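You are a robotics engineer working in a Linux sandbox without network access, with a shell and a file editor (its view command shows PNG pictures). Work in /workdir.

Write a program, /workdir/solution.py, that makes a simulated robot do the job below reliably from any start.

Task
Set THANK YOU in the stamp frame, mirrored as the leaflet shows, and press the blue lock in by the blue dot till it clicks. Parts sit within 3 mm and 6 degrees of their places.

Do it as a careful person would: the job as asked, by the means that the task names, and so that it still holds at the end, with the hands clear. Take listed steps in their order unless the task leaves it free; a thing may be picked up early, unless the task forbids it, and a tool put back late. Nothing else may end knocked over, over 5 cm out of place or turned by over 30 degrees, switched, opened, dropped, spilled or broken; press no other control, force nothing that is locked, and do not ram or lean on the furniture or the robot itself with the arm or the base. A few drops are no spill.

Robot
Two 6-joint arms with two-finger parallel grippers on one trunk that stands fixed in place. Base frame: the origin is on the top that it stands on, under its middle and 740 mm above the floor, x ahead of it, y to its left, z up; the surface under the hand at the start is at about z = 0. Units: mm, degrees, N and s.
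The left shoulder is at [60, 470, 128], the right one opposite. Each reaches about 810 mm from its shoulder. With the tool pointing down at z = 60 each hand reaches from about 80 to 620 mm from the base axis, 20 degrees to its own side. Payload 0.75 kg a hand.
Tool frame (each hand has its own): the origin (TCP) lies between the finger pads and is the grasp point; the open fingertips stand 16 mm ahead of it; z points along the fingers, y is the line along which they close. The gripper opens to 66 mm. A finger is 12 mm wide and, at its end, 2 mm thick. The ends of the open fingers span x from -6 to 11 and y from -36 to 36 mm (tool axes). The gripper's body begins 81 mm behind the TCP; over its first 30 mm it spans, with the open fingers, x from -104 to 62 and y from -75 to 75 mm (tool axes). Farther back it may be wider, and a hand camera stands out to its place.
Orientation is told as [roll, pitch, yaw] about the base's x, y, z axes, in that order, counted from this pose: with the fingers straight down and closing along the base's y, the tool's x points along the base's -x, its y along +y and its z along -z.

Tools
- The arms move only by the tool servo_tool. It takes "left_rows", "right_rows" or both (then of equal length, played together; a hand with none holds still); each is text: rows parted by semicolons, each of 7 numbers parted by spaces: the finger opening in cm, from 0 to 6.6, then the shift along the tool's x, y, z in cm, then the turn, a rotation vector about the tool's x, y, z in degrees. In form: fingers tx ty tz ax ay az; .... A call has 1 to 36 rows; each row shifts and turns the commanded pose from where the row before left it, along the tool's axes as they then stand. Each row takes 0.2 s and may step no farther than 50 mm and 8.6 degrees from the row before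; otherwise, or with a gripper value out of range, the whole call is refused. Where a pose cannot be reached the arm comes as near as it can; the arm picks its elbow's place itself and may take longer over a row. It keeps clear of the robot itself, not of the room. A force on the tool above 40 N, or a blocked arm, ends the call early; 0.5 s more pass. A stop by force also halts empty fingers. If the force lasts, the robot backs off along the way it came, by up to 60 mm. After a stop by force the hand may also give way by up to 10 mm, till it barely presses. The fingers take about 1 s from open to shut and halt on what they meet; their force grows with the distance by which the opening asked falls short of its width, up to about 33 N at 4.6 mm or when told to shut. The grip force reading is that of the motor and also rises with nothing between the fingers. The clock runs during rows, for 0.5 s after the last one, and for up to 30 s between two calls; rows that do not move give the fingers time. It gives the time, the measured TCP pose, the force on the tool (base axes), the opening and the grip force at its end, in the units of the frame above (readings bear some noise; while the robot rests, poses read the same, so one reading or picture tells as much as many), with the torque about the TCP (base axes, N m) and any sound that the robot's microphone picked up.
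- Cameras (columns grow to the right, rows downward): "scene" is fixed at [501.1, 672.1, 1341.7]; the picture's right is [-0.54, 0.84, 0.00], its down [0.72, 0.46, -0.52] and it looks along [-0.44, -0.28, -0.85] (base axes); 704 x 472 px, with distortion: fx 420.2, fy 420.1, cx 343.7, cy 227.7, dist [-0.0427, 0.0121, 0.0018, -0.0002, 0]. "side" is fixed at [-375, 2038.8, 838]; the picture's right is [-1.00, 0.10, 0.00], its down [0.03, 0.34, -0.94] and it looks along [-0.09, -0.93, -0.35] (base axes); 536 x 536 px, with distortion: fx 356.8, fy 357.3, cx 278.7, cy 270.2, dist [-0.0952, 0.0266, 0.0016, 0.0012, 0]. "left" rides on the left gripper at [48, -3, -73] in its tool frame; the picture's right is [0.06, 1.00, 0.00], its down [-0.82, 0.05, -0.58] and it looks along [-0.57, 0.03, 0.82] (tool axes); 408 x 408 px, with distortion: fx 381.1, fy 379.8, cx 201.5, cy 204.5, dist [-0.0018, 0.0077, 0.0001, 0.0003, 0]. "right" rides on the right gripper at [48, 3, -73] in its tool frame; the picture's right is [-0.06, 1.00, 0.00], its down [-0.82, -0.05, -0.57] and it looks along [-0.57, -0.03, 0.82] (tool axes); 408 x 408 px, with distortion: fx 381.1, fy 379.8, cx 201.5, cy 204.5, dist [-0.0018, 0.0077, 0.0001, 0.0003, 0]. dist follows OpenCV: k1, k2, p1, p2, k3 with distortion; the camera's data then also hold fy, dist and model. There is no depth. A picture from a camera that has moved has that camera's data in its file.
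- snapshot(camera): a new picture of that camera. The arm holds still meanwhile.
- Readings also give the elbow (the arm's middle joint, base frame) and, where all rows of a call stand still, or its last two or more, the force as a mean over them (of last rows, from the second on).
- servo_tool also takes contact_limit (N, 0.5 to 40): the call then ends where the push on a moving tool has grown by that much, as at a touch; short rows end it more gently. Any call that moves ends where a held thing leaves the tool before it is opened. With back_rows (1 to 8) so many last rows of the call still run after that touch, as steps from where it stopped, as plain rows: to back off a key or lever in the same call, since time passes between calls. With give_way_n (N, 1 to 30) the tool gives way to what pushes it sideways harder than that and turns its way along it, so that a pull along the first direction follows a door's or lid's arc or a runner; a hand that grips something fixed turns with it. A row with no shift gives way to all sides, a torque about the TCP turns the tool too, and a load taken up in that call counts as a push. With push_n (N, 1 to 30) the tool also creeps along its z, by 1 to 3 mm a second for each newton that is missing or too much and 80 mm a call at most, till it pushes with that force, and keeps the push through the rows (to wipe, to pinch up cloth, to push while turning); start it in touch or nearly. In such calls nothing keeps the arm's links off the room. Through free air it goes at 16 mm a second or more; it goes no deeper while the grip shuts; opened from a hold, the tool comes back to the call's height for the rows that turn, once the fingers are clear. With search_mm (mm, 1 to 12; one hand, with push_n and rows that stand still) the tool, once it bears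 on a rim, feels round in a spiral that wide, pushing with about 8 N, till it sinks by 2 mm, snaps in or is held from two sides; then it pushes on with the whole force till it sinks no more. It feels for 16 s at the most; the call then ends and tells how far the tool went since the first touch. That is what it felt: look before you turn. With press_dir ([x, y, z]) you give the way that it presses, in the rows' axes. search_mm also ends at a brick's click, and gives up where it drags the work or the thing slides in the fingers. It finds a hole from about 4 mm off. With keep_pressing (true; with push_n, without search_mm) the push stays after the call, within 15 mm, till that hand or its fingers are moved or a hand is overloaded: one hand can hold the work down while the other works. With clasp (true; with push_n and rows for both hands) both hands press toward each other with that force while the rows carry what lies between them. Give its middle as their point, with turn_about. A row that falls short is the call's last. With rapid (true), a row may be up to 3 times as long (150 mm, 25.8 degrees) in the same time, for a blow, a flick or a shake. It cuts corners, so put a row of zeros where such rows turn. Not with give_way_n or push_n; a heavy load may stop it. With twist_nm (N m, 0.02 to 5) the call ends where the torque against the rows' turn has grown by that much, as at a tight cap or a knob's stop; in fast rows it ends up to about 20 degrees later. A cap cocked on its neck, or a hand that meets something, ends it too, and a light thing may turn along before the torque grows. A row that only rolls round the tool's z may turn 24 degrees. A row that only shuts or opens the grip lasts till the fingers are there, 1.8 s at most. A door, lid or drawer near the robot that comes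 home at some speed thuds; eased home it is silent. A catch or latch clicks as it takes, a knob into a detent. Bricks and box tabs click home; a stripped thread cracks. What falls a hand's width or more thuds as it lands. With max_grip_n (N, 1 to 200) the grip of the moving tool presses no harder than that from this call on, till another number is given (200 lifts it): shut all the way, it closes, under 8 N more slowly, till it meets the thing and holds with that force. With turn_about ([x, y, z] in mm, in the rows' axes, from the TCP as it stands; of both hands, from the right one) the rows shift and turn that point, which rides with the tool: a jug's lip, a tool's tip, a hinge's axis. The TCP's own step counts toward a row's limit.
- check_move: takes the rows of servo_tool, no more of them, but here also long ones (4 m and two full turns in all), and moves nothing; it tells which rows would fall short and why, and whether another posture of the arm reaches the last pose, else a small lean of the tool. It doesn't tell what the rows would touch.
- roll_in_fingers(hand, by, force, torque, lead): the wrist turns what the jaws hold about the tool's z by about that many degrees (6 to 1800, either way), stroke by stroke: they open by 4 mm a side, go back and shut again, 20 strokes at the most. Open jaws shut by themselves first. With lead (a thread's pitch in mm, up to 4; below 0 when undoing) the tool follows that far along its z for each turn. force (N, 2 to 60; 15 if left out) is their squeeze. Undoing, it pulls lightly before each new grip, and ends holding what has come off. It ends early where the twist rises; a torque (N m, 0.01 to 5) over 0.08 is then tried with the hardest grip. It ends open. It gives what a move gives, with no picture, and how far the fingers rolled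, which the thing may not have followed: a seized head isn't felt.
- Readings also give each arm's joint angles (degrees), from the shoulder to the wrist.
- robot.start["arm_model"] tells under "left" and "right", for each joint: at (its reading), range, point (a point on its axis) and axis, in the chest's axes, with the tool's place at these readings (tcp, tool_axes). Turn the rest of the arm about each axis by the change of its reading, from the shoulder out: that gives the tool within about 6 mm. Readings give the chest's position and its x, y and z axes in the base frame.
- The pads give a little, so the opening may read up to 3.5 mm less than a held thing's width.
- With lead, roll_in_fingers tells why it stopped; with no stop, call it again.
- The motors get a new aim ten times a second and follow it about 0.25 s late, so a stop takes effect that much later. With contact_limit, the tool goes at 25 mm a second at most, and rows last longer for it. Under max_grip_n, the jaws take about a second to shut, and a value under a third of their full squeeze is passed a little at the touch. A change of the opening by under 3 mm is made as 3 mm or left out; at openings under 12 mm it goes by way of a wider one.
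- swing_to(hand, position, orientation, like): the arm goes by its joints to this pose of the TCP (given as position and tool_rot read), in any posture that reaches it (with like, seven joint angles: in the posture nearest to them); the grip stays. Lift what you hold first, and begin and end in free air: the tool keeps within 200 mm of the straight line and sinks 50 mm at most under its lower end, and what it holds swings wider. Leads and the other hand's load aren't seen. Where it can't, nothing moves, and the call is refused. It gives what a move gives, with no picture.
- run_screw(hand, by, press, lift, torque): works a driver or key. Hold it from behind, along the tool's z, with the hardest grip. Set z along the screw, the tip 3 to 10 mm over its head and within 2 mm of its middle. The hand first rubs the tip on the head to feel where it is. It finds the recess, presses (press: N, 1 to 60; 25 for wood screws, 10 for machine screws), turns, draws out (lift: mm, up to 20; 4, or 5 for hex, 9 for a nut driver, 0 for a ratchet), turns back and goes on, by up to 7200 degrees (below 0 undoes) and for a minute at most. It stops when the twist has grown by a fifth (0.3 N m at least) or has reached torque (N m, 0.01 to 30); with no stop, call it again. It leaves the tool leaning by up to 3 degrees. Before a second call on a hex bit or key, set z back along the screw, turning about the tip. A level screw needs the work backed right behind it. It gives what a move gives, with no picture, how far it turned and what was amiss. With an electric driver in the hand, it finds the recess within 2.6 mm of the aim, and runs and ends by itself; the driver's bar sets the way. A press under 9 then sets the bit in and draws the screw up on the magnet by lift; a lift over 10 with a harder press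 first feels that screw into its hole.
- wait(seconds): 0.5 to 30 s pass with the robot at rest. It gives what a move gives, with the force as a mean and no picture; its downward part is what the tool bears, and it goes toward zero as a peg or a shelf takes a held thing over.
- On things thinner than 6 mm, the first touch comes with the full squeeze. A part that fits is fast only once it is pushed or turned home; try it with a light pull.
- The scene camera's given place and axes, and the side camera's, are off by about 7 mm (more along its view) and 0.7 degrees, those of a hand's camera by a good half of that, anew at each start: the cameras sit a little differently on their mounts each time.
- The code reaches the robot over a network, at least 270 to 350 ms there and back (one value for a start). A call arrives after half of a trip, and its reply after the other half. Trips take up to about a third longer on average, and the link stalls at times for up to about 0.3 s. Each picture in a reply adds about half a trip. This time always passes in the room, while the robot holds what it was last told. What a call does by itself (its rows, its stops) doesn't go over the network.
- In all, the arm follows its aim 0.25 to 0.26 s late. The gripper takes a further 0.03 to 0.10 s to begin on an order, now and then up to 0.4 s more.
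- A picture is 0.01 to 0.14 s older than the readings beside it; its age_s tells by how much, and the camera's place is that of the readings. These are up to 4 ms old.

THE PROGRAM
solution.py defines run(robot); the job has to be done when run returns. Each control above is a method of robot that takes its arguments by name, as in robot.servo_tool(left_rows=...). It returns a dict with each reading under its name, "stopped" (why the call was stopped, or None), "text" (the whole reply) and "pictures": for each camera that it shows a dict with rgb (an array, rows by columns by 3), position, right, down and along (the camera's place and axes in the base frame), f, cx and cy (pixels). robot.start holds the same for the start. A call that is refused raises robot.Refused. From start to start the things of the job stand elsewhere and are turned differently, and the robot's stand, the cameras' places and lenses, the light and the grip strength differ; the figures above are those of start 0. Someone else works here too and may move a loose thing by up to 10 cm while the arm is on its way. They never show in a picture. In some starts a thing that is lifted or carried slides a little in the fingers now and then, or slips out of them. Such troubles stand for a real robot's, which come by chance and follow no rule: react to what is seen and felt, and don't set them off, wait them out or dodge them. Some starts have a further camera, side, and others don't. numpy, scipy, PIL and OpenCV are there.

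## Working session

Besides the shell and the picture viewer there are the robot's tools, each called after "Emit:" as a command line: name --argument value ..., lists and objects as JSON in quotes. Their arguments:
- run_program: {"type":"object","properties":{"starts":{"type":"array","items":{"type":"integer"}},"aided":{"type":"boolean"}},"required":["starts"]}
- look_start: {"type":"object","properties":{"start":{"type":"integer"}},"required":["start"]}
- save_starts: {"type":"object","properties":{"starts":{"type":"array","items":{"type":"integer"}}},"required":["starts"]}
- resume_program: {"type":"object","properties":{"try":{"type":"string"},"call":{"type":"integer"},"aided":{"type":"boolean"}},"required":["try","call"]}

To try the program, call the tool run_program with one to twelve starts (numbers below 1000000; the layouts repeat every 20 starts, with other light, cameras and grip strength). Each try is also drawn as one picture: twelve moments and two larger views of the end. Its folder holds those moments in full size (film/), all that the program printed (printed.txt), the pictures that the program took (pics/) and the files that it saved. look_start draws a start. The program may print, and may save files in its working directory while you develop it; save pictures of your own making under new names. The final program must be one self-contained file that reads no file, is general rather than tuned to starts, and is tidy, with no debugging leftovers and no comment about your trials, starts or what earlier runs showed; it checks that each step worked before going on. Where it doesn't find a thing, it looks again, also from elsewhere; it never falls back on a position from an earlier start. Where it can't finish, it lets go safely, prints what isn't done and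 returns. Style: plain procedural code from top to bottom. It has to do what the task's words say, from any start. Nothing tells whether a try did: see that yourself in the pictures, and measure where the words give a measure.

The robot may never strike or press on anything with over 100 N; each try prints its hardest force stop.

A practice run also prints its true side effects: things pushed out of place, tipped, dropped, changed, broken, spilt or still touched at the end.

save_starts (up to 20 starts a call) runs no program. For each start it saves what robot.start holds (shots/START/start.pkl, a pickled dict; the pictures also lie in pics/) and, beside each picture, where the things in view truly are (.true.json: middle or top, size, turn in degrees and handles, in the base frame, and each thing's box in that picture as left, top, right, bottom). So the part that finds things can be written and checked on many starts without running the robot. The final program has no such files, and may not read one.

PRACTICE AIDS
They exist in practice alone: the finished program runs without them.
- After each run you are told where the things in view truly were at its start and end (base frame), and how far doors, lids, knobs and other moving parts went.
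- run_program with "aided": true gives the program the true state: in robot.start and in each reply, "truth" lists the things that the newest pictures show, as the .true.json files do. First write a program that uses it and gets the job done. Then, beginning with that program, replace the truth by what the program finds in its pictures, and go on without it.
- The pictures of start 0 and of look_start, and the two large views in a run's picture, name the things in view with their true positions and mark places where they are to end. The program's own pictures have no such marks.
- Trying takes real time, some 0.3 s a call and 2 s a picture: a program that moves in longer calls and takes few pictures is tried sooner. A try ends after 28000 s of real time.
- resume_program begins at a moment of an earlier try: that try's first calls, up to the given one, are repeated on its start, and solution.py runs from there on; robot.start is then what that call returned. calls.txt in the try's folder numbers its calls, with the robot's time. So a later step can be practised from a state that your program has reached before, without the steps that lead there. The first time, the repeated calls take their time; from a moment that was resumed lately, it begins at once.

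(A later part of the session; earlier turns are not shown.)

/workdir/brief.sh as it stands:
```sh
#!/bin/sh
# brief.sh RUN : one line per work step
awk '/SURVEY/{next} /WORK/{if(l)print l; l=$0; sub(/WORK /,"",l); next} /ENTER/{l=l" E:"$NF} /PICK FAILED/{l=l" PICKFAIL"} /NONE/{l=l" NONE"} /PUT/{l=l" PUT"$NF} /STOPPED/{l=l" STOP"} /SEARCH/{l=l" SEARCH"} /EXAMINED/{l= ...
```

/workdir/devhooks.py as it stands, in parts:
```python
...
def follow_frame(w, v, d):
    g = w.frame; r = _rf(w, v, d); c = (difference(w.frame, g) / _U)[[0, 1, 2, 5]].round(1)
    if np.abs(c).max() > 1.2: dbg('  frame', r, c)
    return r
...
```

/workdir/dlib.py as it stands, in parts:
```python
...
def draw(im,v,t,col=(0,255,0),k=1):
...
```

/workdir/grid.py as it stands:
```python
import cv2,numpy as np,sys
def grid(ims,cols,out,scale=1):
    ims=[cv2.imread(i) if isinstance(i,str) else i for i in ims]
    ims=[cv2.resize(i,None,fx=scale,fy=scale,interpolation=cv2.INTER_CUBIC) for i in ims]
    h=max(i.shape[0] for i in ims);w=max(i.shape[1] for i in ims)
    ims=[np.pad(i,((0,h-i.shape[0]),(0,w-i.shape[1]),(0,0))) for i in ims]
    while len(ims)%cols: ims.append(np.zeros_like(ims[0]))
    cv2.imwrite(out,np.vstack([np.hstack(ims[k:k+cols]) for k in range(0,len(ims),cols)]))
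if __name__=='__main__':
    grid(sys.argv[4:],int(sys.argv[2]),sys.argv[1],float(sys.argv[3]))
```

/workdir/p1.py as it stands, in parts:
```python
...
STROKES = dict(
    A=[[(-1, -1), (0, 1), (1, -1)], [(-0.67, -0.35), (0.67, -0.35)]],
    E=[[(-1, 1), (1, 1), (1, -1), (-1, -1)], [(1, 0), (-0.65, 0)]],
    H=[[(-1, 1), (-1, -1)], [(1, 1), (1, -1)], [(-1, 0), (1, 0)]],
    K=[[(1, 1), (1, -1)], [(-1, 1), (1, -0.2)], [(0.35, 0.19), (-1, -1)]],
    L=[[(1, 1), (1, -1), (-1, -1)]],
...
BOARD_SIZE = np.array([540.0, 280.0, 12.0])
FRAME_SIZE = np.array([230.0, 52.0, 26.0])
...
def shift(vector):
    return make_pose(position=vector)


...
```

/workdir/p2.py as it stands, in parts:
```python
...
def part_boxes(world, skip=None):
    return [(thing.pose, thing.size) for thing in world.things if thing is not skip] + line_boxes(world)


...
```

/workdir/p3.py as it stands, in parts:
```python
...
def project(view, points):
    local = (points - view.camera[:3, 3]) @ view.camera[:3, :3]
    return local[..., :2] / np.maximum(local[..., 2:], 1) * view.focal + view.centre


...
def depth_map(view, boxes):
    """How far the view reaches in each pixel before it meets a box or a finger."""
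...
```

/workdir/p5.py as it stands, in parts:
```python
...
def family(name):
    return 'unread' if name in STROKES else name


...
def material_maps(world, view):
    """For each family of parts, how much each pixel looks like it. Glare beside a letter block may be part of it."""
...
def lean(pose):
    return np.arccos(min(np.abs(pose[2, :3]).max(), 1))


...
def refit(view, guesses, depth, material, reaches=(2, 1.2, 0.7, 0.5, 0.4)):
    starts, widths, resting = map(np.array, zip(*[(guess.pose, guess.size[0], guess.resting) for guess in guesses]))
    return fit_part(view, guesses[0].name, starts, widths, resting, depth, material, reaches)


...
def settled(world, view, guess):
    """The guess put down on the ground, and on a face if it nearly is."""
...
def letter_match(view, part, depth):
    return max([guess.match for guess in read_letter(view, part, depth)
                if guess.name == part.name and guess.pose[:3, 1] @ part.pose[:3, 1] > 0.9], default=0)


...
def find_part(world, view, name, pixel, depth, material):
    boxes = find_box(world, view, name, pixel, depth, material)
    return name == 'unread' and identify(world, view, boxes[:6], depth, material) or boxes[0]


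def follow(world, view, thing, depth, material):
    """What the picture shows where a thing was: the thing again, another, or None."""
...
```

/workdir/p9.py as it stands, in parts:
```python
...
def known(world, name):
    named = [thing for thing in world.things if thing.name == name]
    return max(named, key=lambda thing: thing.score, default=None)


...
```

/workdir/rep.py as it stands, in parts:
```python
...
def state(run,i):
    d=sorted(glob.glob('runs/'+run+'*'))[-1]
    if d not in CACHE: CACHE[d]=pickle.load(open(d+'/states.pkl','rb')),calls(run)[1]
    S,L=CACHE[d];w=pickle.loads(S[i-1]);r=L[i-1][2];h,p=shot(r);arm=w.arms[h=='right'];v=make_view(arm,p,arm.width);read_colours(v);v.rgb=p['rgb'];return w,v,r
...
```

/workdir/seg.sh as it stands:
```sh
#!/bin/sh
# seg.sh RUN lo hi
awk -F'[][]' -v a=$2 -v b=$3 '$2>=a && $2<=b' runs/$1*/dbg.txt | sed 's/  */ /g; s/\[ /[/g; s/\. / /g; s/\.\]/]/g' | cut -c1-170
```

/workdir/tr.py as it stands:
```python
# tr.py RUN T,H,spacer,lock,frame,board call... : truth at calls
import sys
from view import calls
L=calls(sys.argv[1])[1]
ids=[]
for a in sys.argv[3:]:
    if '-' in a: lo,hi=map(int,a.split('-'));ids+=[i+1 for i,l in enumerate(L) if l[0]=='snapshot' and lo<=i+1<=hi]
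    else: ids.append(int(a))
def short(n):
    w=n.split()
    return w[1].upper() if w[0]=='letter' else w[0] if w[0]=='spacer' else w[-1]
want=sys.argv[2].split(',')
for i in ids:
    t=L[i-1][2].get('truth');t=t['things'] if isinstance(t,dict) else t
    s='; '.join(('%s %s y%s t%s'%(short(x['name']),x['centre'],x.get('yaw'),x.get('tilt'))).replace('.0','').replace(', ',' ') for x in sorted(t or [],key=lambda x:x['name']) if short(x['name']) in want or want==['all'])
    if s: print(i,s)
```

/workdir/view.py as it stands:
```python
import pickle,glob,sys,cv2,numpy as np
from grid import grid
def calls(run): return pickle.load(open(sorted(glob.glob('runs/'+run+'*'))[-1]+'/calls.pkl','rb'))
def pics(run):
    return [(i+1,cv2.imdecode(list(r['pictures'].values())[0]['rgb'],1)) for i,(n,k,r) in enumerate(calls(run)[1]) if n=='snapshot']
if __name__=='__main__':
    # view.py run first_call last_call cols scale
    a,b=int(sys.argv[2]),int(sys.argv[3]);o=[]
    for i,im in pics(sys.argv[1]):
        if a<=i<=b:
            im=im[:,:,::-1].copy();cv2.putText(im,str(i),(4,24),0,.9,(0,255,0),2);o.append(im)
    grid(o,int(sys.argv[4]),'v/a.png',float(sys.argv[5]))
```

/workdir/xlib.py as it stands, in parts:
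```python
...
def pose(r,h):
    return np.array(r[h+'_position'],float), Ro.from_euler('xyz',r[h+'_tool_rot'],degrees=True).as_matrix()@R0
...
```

View /workdir/v/a.png

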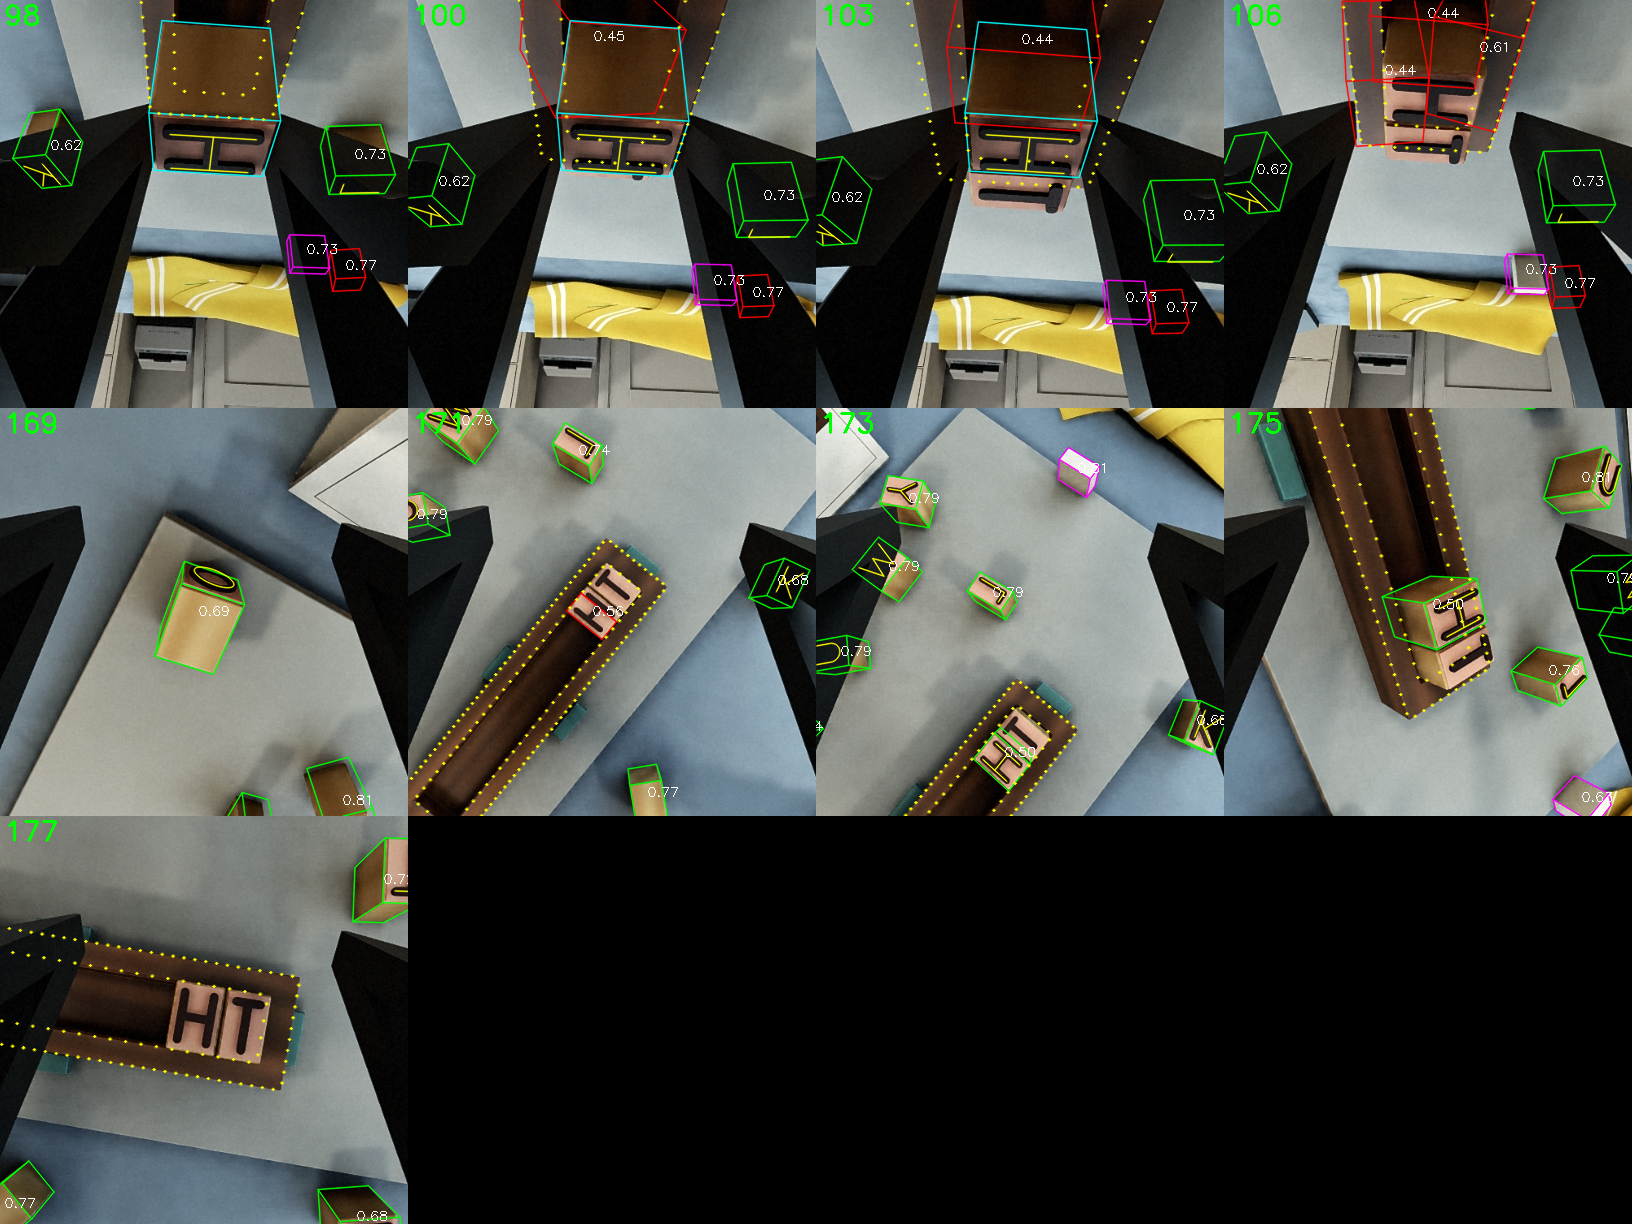

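```bash
cd /workdir; ./seg.sh 015_start44 198 231; python tr.py 015_start44 N 198-231; python rep.py 015_start44 198-231
```

```text
[198] RELEASED count 3 
[198] WORK N 0 N[174 33.3 14.1] ln0 s0.77 t=453
[198] grasp N[174 33.3 14.1] ln0 s0.77 left ax0 tilt 37 c3.9 dinf s9.0 off [-8 -8]
[200] travel left [-94 6 122 54 38 90] err [-0.2 0.3 0 0.5 -0.3 -0.4] tcp [130 55 81]
[201] grasp N[173.5 32.4 14.6] ln1 s0.71 left ax0 tilt 1 c0.0 dinf s18.2 off [0 0]
[202] travel left [-78 22 87 4 71 142] err [-0.2 -0.1 0.6 0.2 -0.8 -0.2] tcp [169 34 80]
[203] grasp N[173.8 32.6 15.4] ln0 s0.82 left ax0 tilt 0 c-1.0 dinf s18.2 off [0 0]
[204] glide [174 33 34] miss [1.9 1.6 -3.1 0.5 0.2 0.1] F [-0 -0 5]
[205] grasp N[174.3 32.7 15.3] ln0 s0.80 left ax0 tilt 37 c3.8 dinf s9.0 off [-8 -8]
[206] glide [176 34 70] miss [0.7 0.6 -1.5 -0.1 -0.4 0.1] F [-1 -0 -9]
[207] travel left [-94 6 122 54 38 90] err [-0.1 0.1 0.1 0 -0.2 -0.6] tcp [131 55 81]
[208] grasp N[173.6 32.3 14.5] ln0 s0.69 left ax0 tilt 0 c0.0 dinf s18.2 off [0 0]
[209] travel left [-78 22 87 4 71 142] err [-0 0.2 0.1 0.1 -0.3 -0.3] tcp [170 33 80]
[210] grasp N[173.8 32.4 15.5] ln0 s0.80 left ax0 tilt 0 c-1.0 dinf s18.2 off [0 0]
[211] glide [174 32 34] miss [1 1.2 -3.9 0.3 0.1 -0.5] F [-0 -3 4]
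[212] grasp N[174 32.6 15.4] ln0 s0.78 left ax0 tilt 37 c3.9 dinf s9.0 off [-8 -8]
[213] glide [175 35 70] miss [0.7 0.1 -3.1 -0.2 -0.4 -0.2] F [-1 -1 -8]
[214] travel left [-94 6 122 54 38 90] err [0 0.3 0.1 0.2 -0.2 -0.6] tcp [132 55 80]
[215] PICK FAILED
[215] WORK N 1 N[173.8 32.1 14.3] ln0 s0.68 t=491
[215] grasp N[173.8 32.1 14.3] ln0 s0.68 left ax0 tilt 0 c0.0 dinf s18.3 off [0 0]
[216] travel left [-78 22 87 4 71 142] err [-0.1 0 0.5 -0 -0.7 -0 ] tcp [169 33 80]
[217] grasp N[173.7 32.5 15.3] ln0 s0.81 left ax0 tilt 0 c-1.0 dinf s18.3 off [0 0]
[218] glide [174 33 34] miss [1.4 1.6 -3.2 0.1 0.3 0.2] F [0 -3 6]
[219] grasp N[174.1 32.7 15.4] ln0 s0.80 left ax0 tilt 38 c3.9 dinf s9.1 off [-8 -8]
[220] glide [175 34 70] miss [1.1 0.1 -2.3 0.1 -0.4 0.2] F [1 1 -8]
[221] travel left [-94 6 122 54 38 90] err [-0.1 0.4 -0.1 -0.2 -0.2 -0.2] tcp [130 54 80]
[222] grasp N[173.5 32.2 14.6] ln1 s0.70 left ax0 tilt 1 c0.0 dinf s18.3 off [0 0]
[223] travel left [-78 23 87 4 71 142] err [-0.1 0 0.6 0.1 -0.8 0 ] tcp [170 33 80]
[224] grasp N[174 32.7 15.5] ln0 s0.79 left ax0 tilt 0 c-1.0 dinf s18.3 off [0 0]
[225] glide [174 33 34] miss [0.9 0.1 -3.1 0.2 0.2 0.1] F [1 -3 6]
[226] grasp N[174.2 32.7 15.4] ln0 s0.81 left ax0 tilt 37 c3.7 dinf s9.1 off [-8 -8]
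[227] glide [175 33 70] miss [1.2 -0.7 -2.3 0.1 -0.4 0.1] F [-0 -1 -8]
[228] travel left [-94 6 122 54 38 90] err [-0.2 0.3 0.2 0.3 -0 -0.7] tcp [131 55 80]
[229] grasp N[173.4 32.5 14.6] ln1 s0.70 left ax0 tilt 1 c0.0 dinf s18.3 off [0 0]
[230] travel left [-78 22 87 4 71 142] err [-0.2 0.2 0.2 0.1 -0.4 -0.2] tcp [169 33 80]
[231] PICK FAILED
[231] WORK N 2 N[173.7 32.7 15.6] ln0 s0.82 t=522
[231] grasp N[173.7 32.7 15.6] ln0 s0.82 left ax0 tilt 0 c-1.0 dinf s18.3 off [0 0]
198 N [169 36 14] y-131 t90
201 N [169 36 14] y-131 t90
203 N [169 36 14] y-131 t90
205 N [169 36 14] y-131 t90
208 N [169 36 14] y-131 t90
210 N [169 36 14] y-131 t90
212 N [169 36 14] y-131 t90
215 N [169 36 14] y-131 t90
217 N [169 36 14] y-131 t90
219 N [169 36 14] y-131 t90
222 N [169 36 14] y-131 t90
224 N [169 36 14] y-131 t90
226 N [169 36 14] y-131 t90
229 N [169 36 14] y-131 t90
231 N [169 36 14] y-131 t90
```

View /workdir/v/a.png

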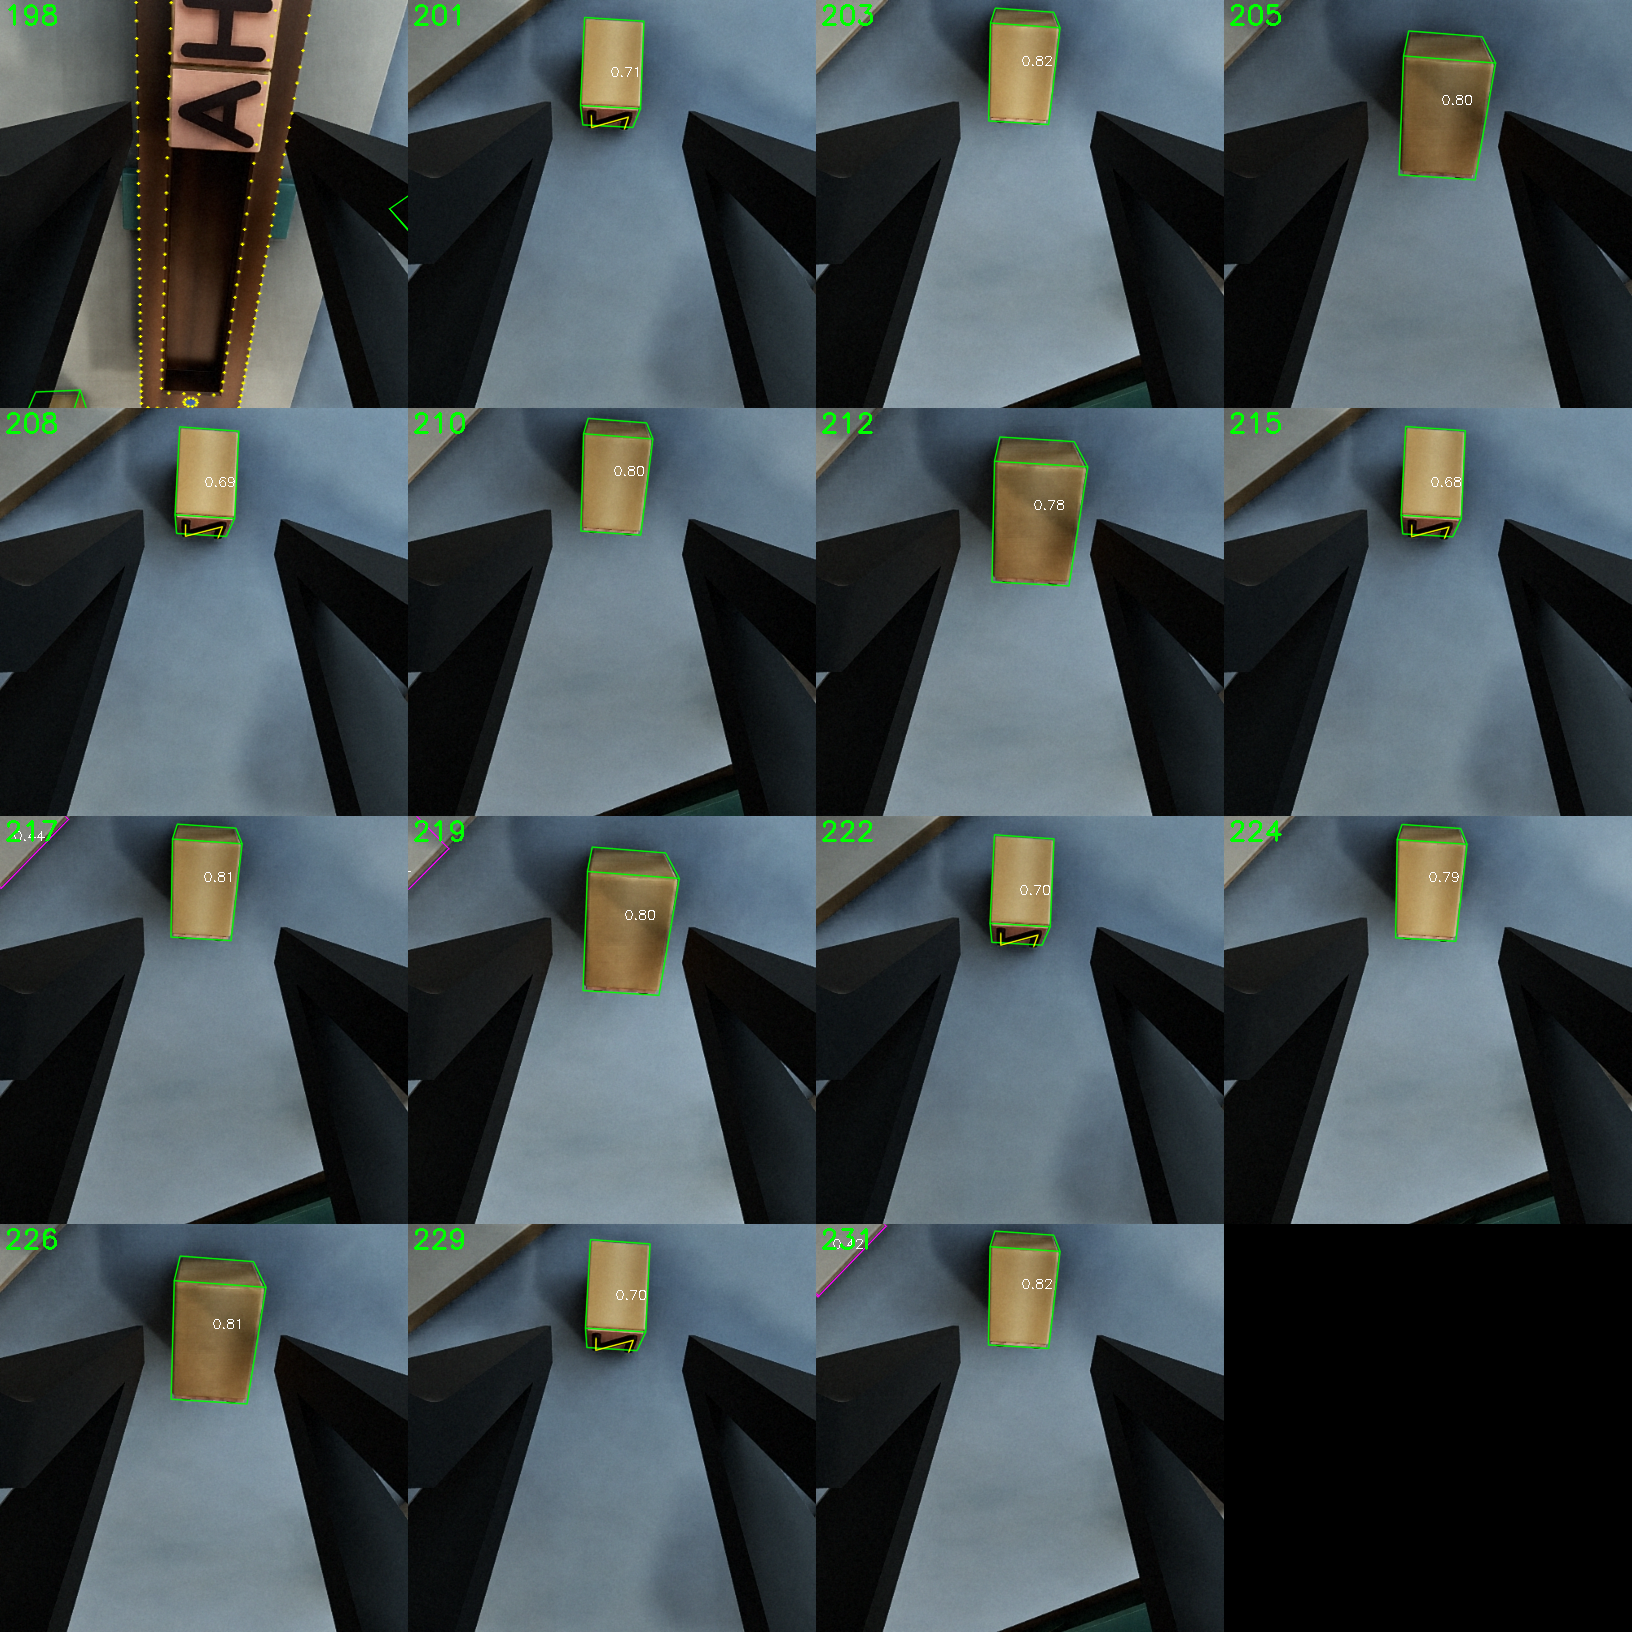

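```bash
cd /workdir; ./seg.sh 015_start44 690 735 | grep -v travel; python tr.py 015_start44 O 690-735; python rep.py 015_start44 690-722
```

```text
[690] EXAMINED unread[471.6 235.3 28.9] ln0 s0.73 -> O[471.6 235.4 28.3] ln1 s0.70
[690] WORK O 14 O[471.6 235.4 28.3] ln1 s0.70 t=1454
[690] grasp O[471.6 235.4 28.3] ln1 s0.70 left ax0 tilt 8 c-0.1 dinf s18.1 off [0 0]
[692] grasp O[472.1 235 29.5] ln0 s0.65 left ax0 tilt 8 c-1.0 dinf s18.1 off [0 0]
[693] glide [469 235 50] miss [-3.2 1.3 -3.6 0.4 0.7 -0.3] F [-9 4 2]
[694] grasp O[472.4 235.3 29.4] ln0 s0.60 left ax0 tilt 7 c-1.0 dinf s18.1 off [0 0]
[695] glide [472 235 29] miss [-1 -0.5 -1.9 0.2 0.1 0.1] F [2 -1 6]
[696] fingers 0 -> 23.8
[697] glide [471 235 82] miss [-0 0.8 0.5 -0.4 0 -0.3] F [0 -0 -9]
[698] grip 0.75 change [0.5 -0 -0.2 -0.1 1.1 -0 ] at [1.8 -0 -2 ] w 23.8
[698] PUT [470 217 26] turns 1.0
[699] glide [469 217 32] miss [-1.8 0.5 -2 0.3 0.1 0.1] F [0 1 5]
[700] glide [469 217 22] miss [-0.3 -0.6 5.3 -0.2 -0.3 0.1] F [-5 2 12]
[701] glide [469 217 20] miss [0.9 -0.8 6.6 -0.5 -0.5 0.2] F [-4 0 16]
[702] glide [469 217 19] miss [2.1 -1.4 7.8 -0.6 -1 -0.2] F [3 -3 22]
[703] fingers 38 -> 37.6
[704] glide [463 215 71] miss [-0.7 -1.7 0.7 -0.2 0.1 -0.3] F [1 -0 -8]
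[705] RELEASED count 7 
[705] WORK O 15 O[471.9 215.1 29 ] ln0 s0.62 t=1480
[705] grasp O[471.9 215.1 29 ] ln0 s0.62 left ax0 tilt 7 c-1.0 dinf s18.0 off [0 0]
[707] grasp O[471.6 214.8 27.8] ln0 s0.57 left ax0 tilt 7 c-1.0 dinf s18.0 off [0 0]
[708] glide [469 214 49] miss [-0.9 -0.4 -1.4 0.1 0.3 -0 ] F [2 -3 6]
[709] grasp O[472.9 215.7 29.9] ln0 s0.68 left ax0 tilt 8 c-1.0 dinf s18.0 off [0 0]
[710] glide [473 216 30] miss [0.3 0 -1.8 -0 0.1 0.2] F [2 -2 5]
[711] fingers 0 -> 23.8
[712] glide [473 216 82] miss [-0.4 -0.6 -2 -0.2 -0.1 -0.1] F [0 0 -9]
[713] grip 0.73 change [-0.4 0.1 -0.1 -0 1.1 -0 ] at [-0.5 0.1 -1.9] w 23.8
[713] PUT [471 197 26] turns 1.0
[714] glide [471 197 32] miss [1.1 -2 1.1 -0.3 -0.5 -0.1] F [-12 10 0]
[715] glide [471 197 22] miss [0.3 -1.8 4.6 -0.5 -0.3 -0 ] F [-2 -2 14]
[716] glide [471 197 21] miss [1 -1.6 6.1 -0.5 -0.6 0.2] F [-6 2 12]
[717] glide [471 197 19] miss [2 -1.4 7.4 -0.5 -0.9 -0.1] F [-7 1 15]
[718] fingers 38 -> 37.6
[719] glide [466 197 71] miss [-0.5 -1.7 -0.6 -0.3 0.1 -0.3] F [0 0 -9]
[720] RELEASED count 7 
[720] WORK O 16 O[472.1 194.9 28.1] ln0 s0.57 t=1506
[720] grasp O[472.1 194.9 28.1] ln0 s0.57 left ax0 tilt 0 c-1.0 dinf s18.0 off [0 0]
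[722] grasp O[472.2 195.2 27.8] ln0 s0.61 left ax0 tilt 0 c-1.0 dinf s18.0 off [0 0]
[723] glide [472 195 47] miss [-1.2 0.8 -2.7 0.2 0.1 0.3] F [-1 2 5]
[724] grasp O[472.6 195.4 28.6] ln1 s0.62 left ax0 tilt 1 c-1.0 dinf s18.0 off [0 0]
[725] glide [473 195 29] miss [-1.1 -1 -2 0.4 0.1 -0.2] F [3 -2 6]
[726] fingers 0 -> 23.8
[727] glide [471 194 82] miss [-0.2 -0.7 -1.7 -0.3 -0.1 -0.2] F [0 0 -9]
[728] grip 0.70 change [0.5 -0.1 -0.7 -0 0.7 -0.1] at [1.8 -0.1 -2.7] w 23.8
[728] PUT [471 197 26] turns 1.0
[729] glide [469 196 31] miss [-0.6 0.6 -0.9 -0.1 0.3 0.4] F [3 -2 5]
[730] glide [469 196 21] miss [0.7 0.6 4.6 0.1 -0.5 0 ] F [0 0 14]
[731] glide [469 196 20] miss [1.6 -0.2 5.7 -0.1 -0.8 0.1] F [7 -4 18]
[732] glide [469 196 18] miss [2 -0.6 7.3 -0.6 -0.7 -0 ] F [-7 6 15]
[733] fingers 38 -> 37.6
[734] glide [469 196 70] miss [-0.1 0.9 -1.1 0.1 -0.1 0.1] F [0 -1 -8]
[735] RELEASED count 7 
[735] WORK O 17 O[472.4 196.1 27.9] ln0 s0.59 t=1532
[735] grasp O[472.4 196.1 27.9] ln0 s0.59 left ax0 tilt 0 c-1.0 dinf s18.2 off [0 0]
690 O [470 234 26] y100 t90
692 O [470 234 26] y100 t90
694 O [470 234 26] y100 t90
698 O [471 236 83] y99 t90
705 O [470 215 26] y100 t90
707 O [470 215 26] y100 t90
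709 O [470 215 26] y100 t90
713 O [470 215 80] y100 t90
720 O [471 195 26] y100 t90
722 O [471 195 26] y100 t90
724 O [471 195 26] y100 t90
728 O [471 193 82] y99 t90
735 O [471 196 26] y100 t90
```

View /workdir/v/a.png

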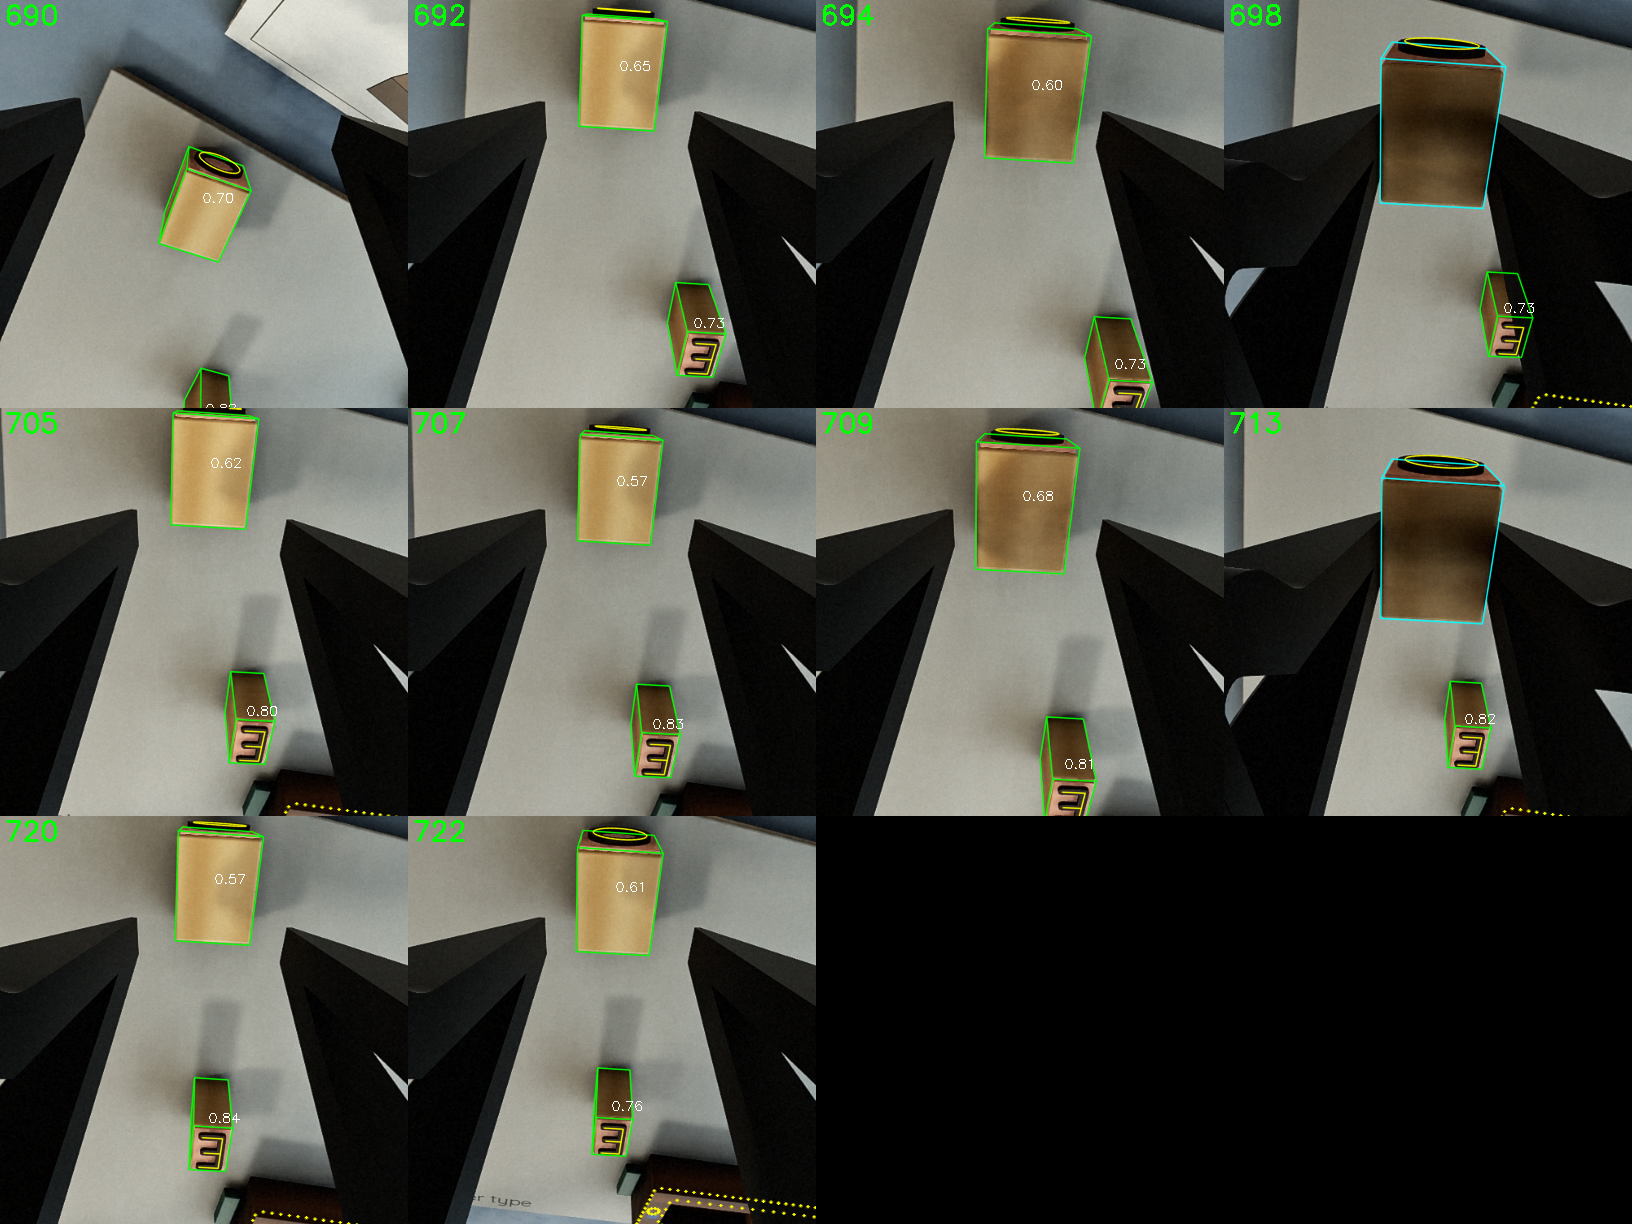

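```bash
cd /workdir; ./brief.sh 015_start43 | grep -n "U [0-9]" | head -12; ./brief.sh 015_start48 | head -48; python rep.py 015_start44 637-641 784-789
```

```text
13:[258] U 0 U[355.6 246.8 29.4] ln0 s0.68 t=549 E:True c9
33:[692] U 1 None t=1392 SEARCH
34:[694] U 2 U[283.8 112.6 44.5] ln34 s0.74 t=1397 PUT0.0 c8
35:[710] U 3 U[304.4 271. 30.3] ln0 s0.71 t=1429 PICKFAIL
36:[715] U 4 None t=1441 EXAM
37:[717] U 5 U[303.8 270.7 30. ] ln0 s0.81 t=1444 PICKFAIL
38:[722] U 6 None t=1454 EXAM
39:[724] U 7 U[303.9 270.7 30.3] ln0 s0.81 t=1457 PICKFAIL
40:[729] U 8 None t=1468 SEARCH
41:[731] U 9 U[303.3 271.2 29.1] ln0 s0.81 t=1470 E:True c9
47:[890] U 10 U[286.6 91.2 41.5] ln0 s0.50 t=1784
48:[892] U 11 None t=1788 EXAM PUT1.0 c7
[65] T 0 T[409.3 98.1 28.2] ln0 s0.74 t=157 E:True c1
[84] H 0 H[423.7 -132.3 28.3] ln0 s0.77 t=194 PICKFAIL
[86] H 1 H[423.7 -132.3 28.3] ln0 s0.77 t=200 NONE PICKFAIL
[86] H 2 H[423.7 -132.3 28.3] ln0 s0.77 t=200 NONE PICKFAIL
[86] H 3 H[423.7 -132.3 28.3] ln0 s0.77 t=200 PUT0.0 c1
[106] H 4 H[348.8 -28.2 28.3] ln0 s0.80 t=243 PUT0.0 c1
[127] H 5 H[348.2 -27.7 28. ] ln0 s0.81 t=277 E:True c2
[150] A 0 A[475. 14.8 29.1] ln0 s0.79 t=317 E:True c3
[174] N 0 N[298.3 293.2 28.5] ln0 s0.82 t=362 c3 PICKFAIL
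[183] N 1 N[298.3 293.2 28.5] ln0 s0.82 t=378 NONE PICKFAIL
[185] N 2 N[298.3 293.2 28.5] ln0 s0.82 t=382 NONE PICKFAIL
[185] N 3 N[298.3 293.2 28.5] ln0 s0.82 t=382 E:True c4
[203] K 0 K[199.1 -101.5 16.5] ln0 s0.71 t=416 E:True c5
[223] spacer 0 spacer[429. 143.1 26.4] ln0 s0.45 t=460 E:True c5
[244] spacer 1 spacer[286.5 26.7 32.3] ln12 s0.44 t=503 E:True c4
[268] K 1 K[285.9 40.9 40.6] ln0 s0.35 t=555 E:False PUT0.0 c4
[307] K 2 K[468. 254. 28.8] ln0 s0.73 t=632 E:False PUT0.0 c4
[340] K 3 K[467.2 181.1 28.3] ln0 s0.71 t=696 E:False PUT0.0 c4
[376] K 4 K[468.2 202.3 28.1] ln0 s0.64 t=763 E:False PUT0.0 c4
[409] K 5 K[466.6 241.7 28.1] ln0 s0.70 t=826 E:False PUT0.0 c4
[442] K 6 K[466.6 240.7 27.8] ln0 s0.82 t=889 E:False PUT0.0 c4
[474] K 7 K[468.1 222.3 27.7] ln0 s0.73 t=956 E:False PUT0.0 c4
[511] K 8 K[466.7 180.8 28.2] ln0 s0.79 t=1030 E:False PUT0.0 c4
[545] K 9 K[468.5 161.6 27.9] ln0 s0.77 t=1100 E:False PUT0.0 c4
[579] K 10 K[467.4 202.2 28.1] ln0 s0.77 t=1168 E:False PUT0.0 c4
[614] K 11 K[466.5 182.4 28.5] ln0 s0.64 t=1236 E:False PUT0.0 c4
[652] K 12 K[466.9 262. 28.3] ln0 s0.61 t=1304 E:False PUT0.0 c4
[688] K 13 K[467.3 223.2 28.4] ln0 s0.62 t=1371 E:False PUT0.0 c4
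[728] K 14 K[465.1 242. 28.2] ln0 s0.64 t=1443 E:False PUT0.0 c4
[764] K 15 K[466.9 203.1 27.7] ln0 s0.75 t=1514 E:False PUT0.0 c4
[798] K 16 K[465.6 262.7 28.1] ln0 s0.73 t=1582 E:False PUT0.0 c4
[833] K 17 K[465.7 242.8 28.1] ln0 s0.68 t=1645 E:False PUT0.0 c4
[868] K 18 K[466.4 201.3 28.3] ln0 s0.63 t=1708 E:False PUT0.0 c4
[904] K 19 K[465.2 263.3 28.6] ln0 s0.73 t=1777 E:False PUT0.0 c4
[946] K 20 K[465.1 243.3 28.2] ln0 s0.71 t=1853 E:False PUT0.0 c4
[987] K 21 K[465.3 242.3 28. ] ln0 s0.84 t=1932 E:False PUT0.0 c4
[1024] K 22 K[464.4 242.2 28. ] ln0 s0.71 t=2005 E:False PUT0.0 c4
[1061] K 23 K[466.3 182.6 28.4] ln0 s0.75 t=2076 E:False PUT0.0 c4
```

View /workdir/v/a.png

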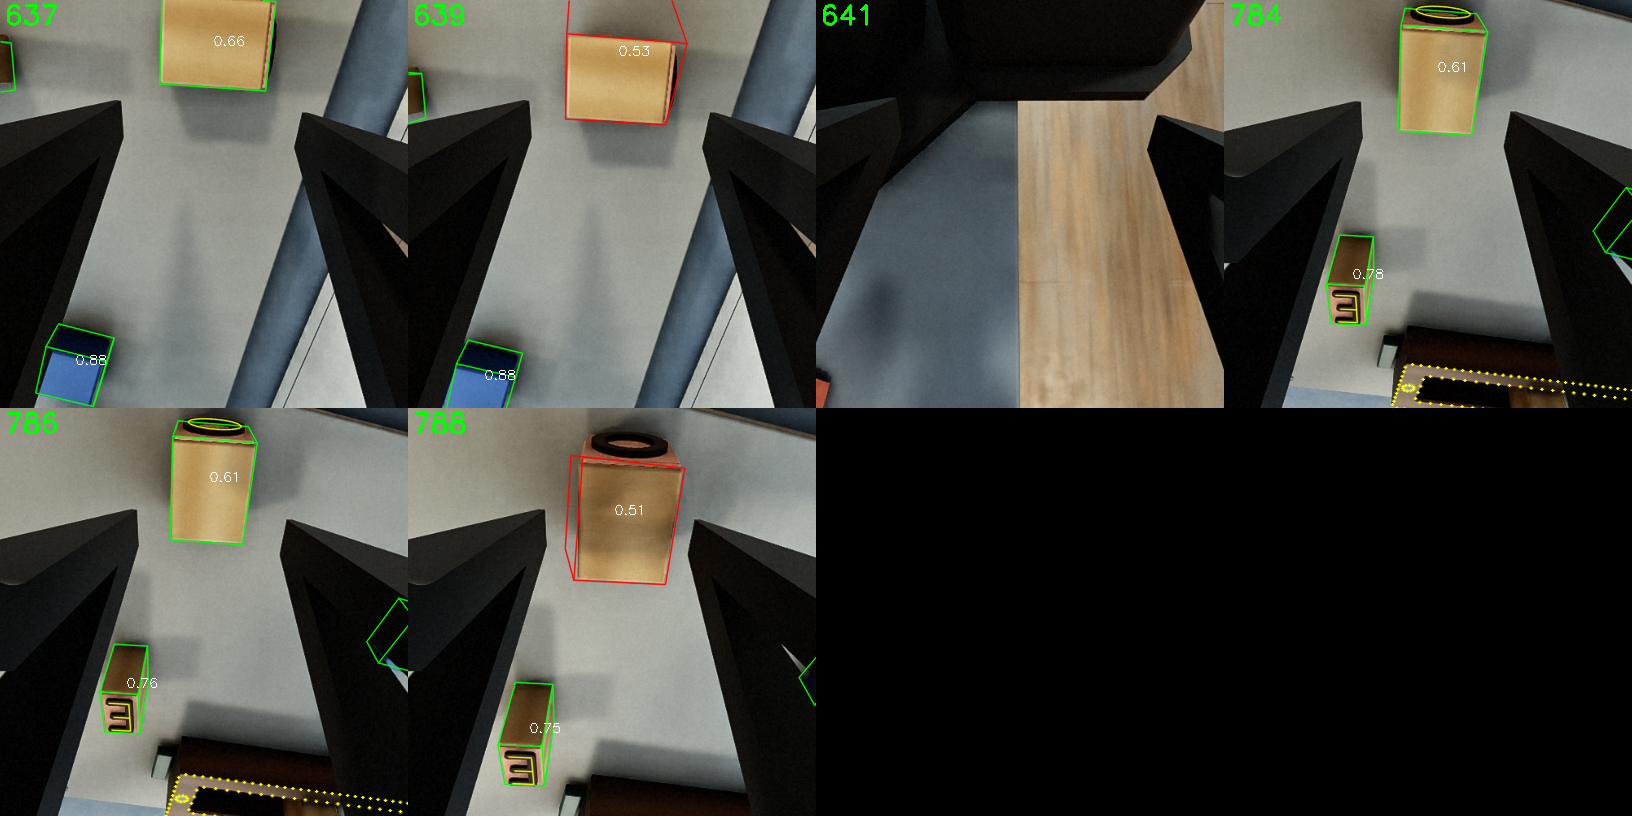

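```bash
cd /workdir; cat lib.py | head -30; cat > t14.py <<'E'
# t14.py RUN call name : how follow() judges a thing
from rep import *
import lib
run,i,name=sys.argv[1],int(sys.argv[2]),sys.argv[3]
w,v,r=state(run,i);th=known(w,name)
load=[]
follow_frame(w,v,depth_map(v,part_boxes(w)))
M=material_maps(w,v)[family(name)];depth=np.minimum(depth_map(v,[(w.frame,FRAME_SIZE),(w.board,BOARD_SIZE)]),depth_map(v,part_boxes(w,th)))
near = [SimpleNamespace(**{**vars(th), 'pose': shift(offset) @ th.pose, 'resting': resting}) for offset in np.vstack([0 * X, 3 * X, -3 * X, 3 * Y, -3 * Y]) for resting in {th.resting, True}]
fits=refit(v,[settled(w,v,g) for g in near],depth,M,(3,2,1.2,.7,.5,.4));same=fits[0]
found=find_part(w,v,family(name),project(v,th.pose[:3,3]),depth,M)
o=[]
for p in (th,same,found):
    print(p.name,p.pose[:3,3].round(1),'lean %.0f score %.2f merit %.2f shown %.2f'%(np.degrees(lean(p.pose)),p.score,getattr(p,'merit',0),p.shown),'match',letter_match(v,p,depth) if p.name in STROKES else '')
    im=v.rgb[...,::-1].copy();draw(im,v,p);o.append(im)
o.append(cv2.cvtColor(((M if M is not None else v.white)*255).astype(np.uint8),cv2.COLOR_GRAY2BGR))
cv2.imwrite('v/%s.png'%(sys.argv[4] if len(sys.argv)>4 else 'a'),np.hstack(o))
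E
python t14.py 015_start44 639 O b; python t14.py 015_start44 788 O c;  ./seg.sh 015_start43 710 716; python t14.py 015_start43 714 U d; python -c "
import cv2,numpy as np
cv2.imwrite('v/a.png',np.vstack([cv2.imread('v/%s.png'%k) for k in 'bcd']))"
```

```text
import glob as _g
for _f in sorted(_g.glob('/workdir/p[1-9].py')): exec(compile(open(_f).read(),_f,'exec'))
import pickle,glob,sys,time
from view import calls
from grid import grid as montage
np.set_printoptions(linewidth=220,suppress=True,precision=2)
def rtool(r,h): return make_pose(Rotation.from_euler('xyz',r[h+'_tool_rot'],degrees=True).as_matrix(),r[h+'_position'])@TOOL_DOWN
def shot(r):
    h,p=list(r['pictures'].items())[0];return h,{**p,'rgb':cv2.imdecode(p['rgb'],1)}
O [451.3 195.4  29.2] lean 0 score 0.66 merit 4.17 shown 1.00 match 0
O [451.2 195.4  30. ] lean 0 score 0.68 merit 4.68 shown 1.00 match 0
unread [450.8 195.2  26.3] lean 0 score 0.65 merit 4.31 shown 1.00 match 
O [472.7 155.   28. ] lean 0 score 0.61 merit 4.42 shown 1.00 match 0
O [473.1 155.1  28.5] lean 1 score 0.64 merit 4.90 shown 1.00 match 0
unread [472.1 154.7  26.6] lean 0 score 0.72 merit 5.02 shown 1.00 match 
[710] RELEASED count 8 
[710] WORK U 3 U[304.4 271 30.3] ln0 s0.71 t=1429
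[710] grasp U[304.4 271 30.3] ln0 s0.71 left ax1 tilt 7 c0.1 d0.1 s6.0 off [-2.5 4 ]
[711] servo_tool ['stops so far: 22, the hardest at 49 N']
[711] travel left [-43 4 113 5 69 19] err [0.1 0.3 -0.2 0 0 0.1] tcp [313 262 86]
[712] grasp U[304.1 270.7 29.7] ln0 s0.77 left ax1 tilt 8 c-0.9 d0.1 s6.0 off [-2.5 4 ]
[713] servo_tool ['stops so far: 22, the hardest at 49 N']
[713] glide [304 270 53] miss [0.7 -1 -0.9 -0.2 -0.1 -0.4] F [2 -1 7]
[714] PICK FAILED
[715] servo_tool ['stops so far: 22, the hardest at 49 N']
[715] glide [306 267 71] miss [1.1 -1.8 -0.6 -0.1 -0 0 ] F [0 -0 -9]
[715] WORK U 4 None t=1441
[716] servo_tool ['stops so far: 22, the hardest at 49 N']
[716] travel left [-52 12 104 24 92 39] err [0.1 0.3 -0.5 -0.2 0.2 0.1] tcp [312 279 117]
U [304.1 270.7  29.7] lean 0 score 0.77 merit 6.06 shown 1.00 match 0.9486175
U [304.3 270.7  29.6] lean 0 score 0.77 merit 6.21 shown 1.00 match 0.96907544
U [304.3 270.7  29.6] lean 0 score 0.77 merit 6.21 shown 1.00 match 0.9698277
```

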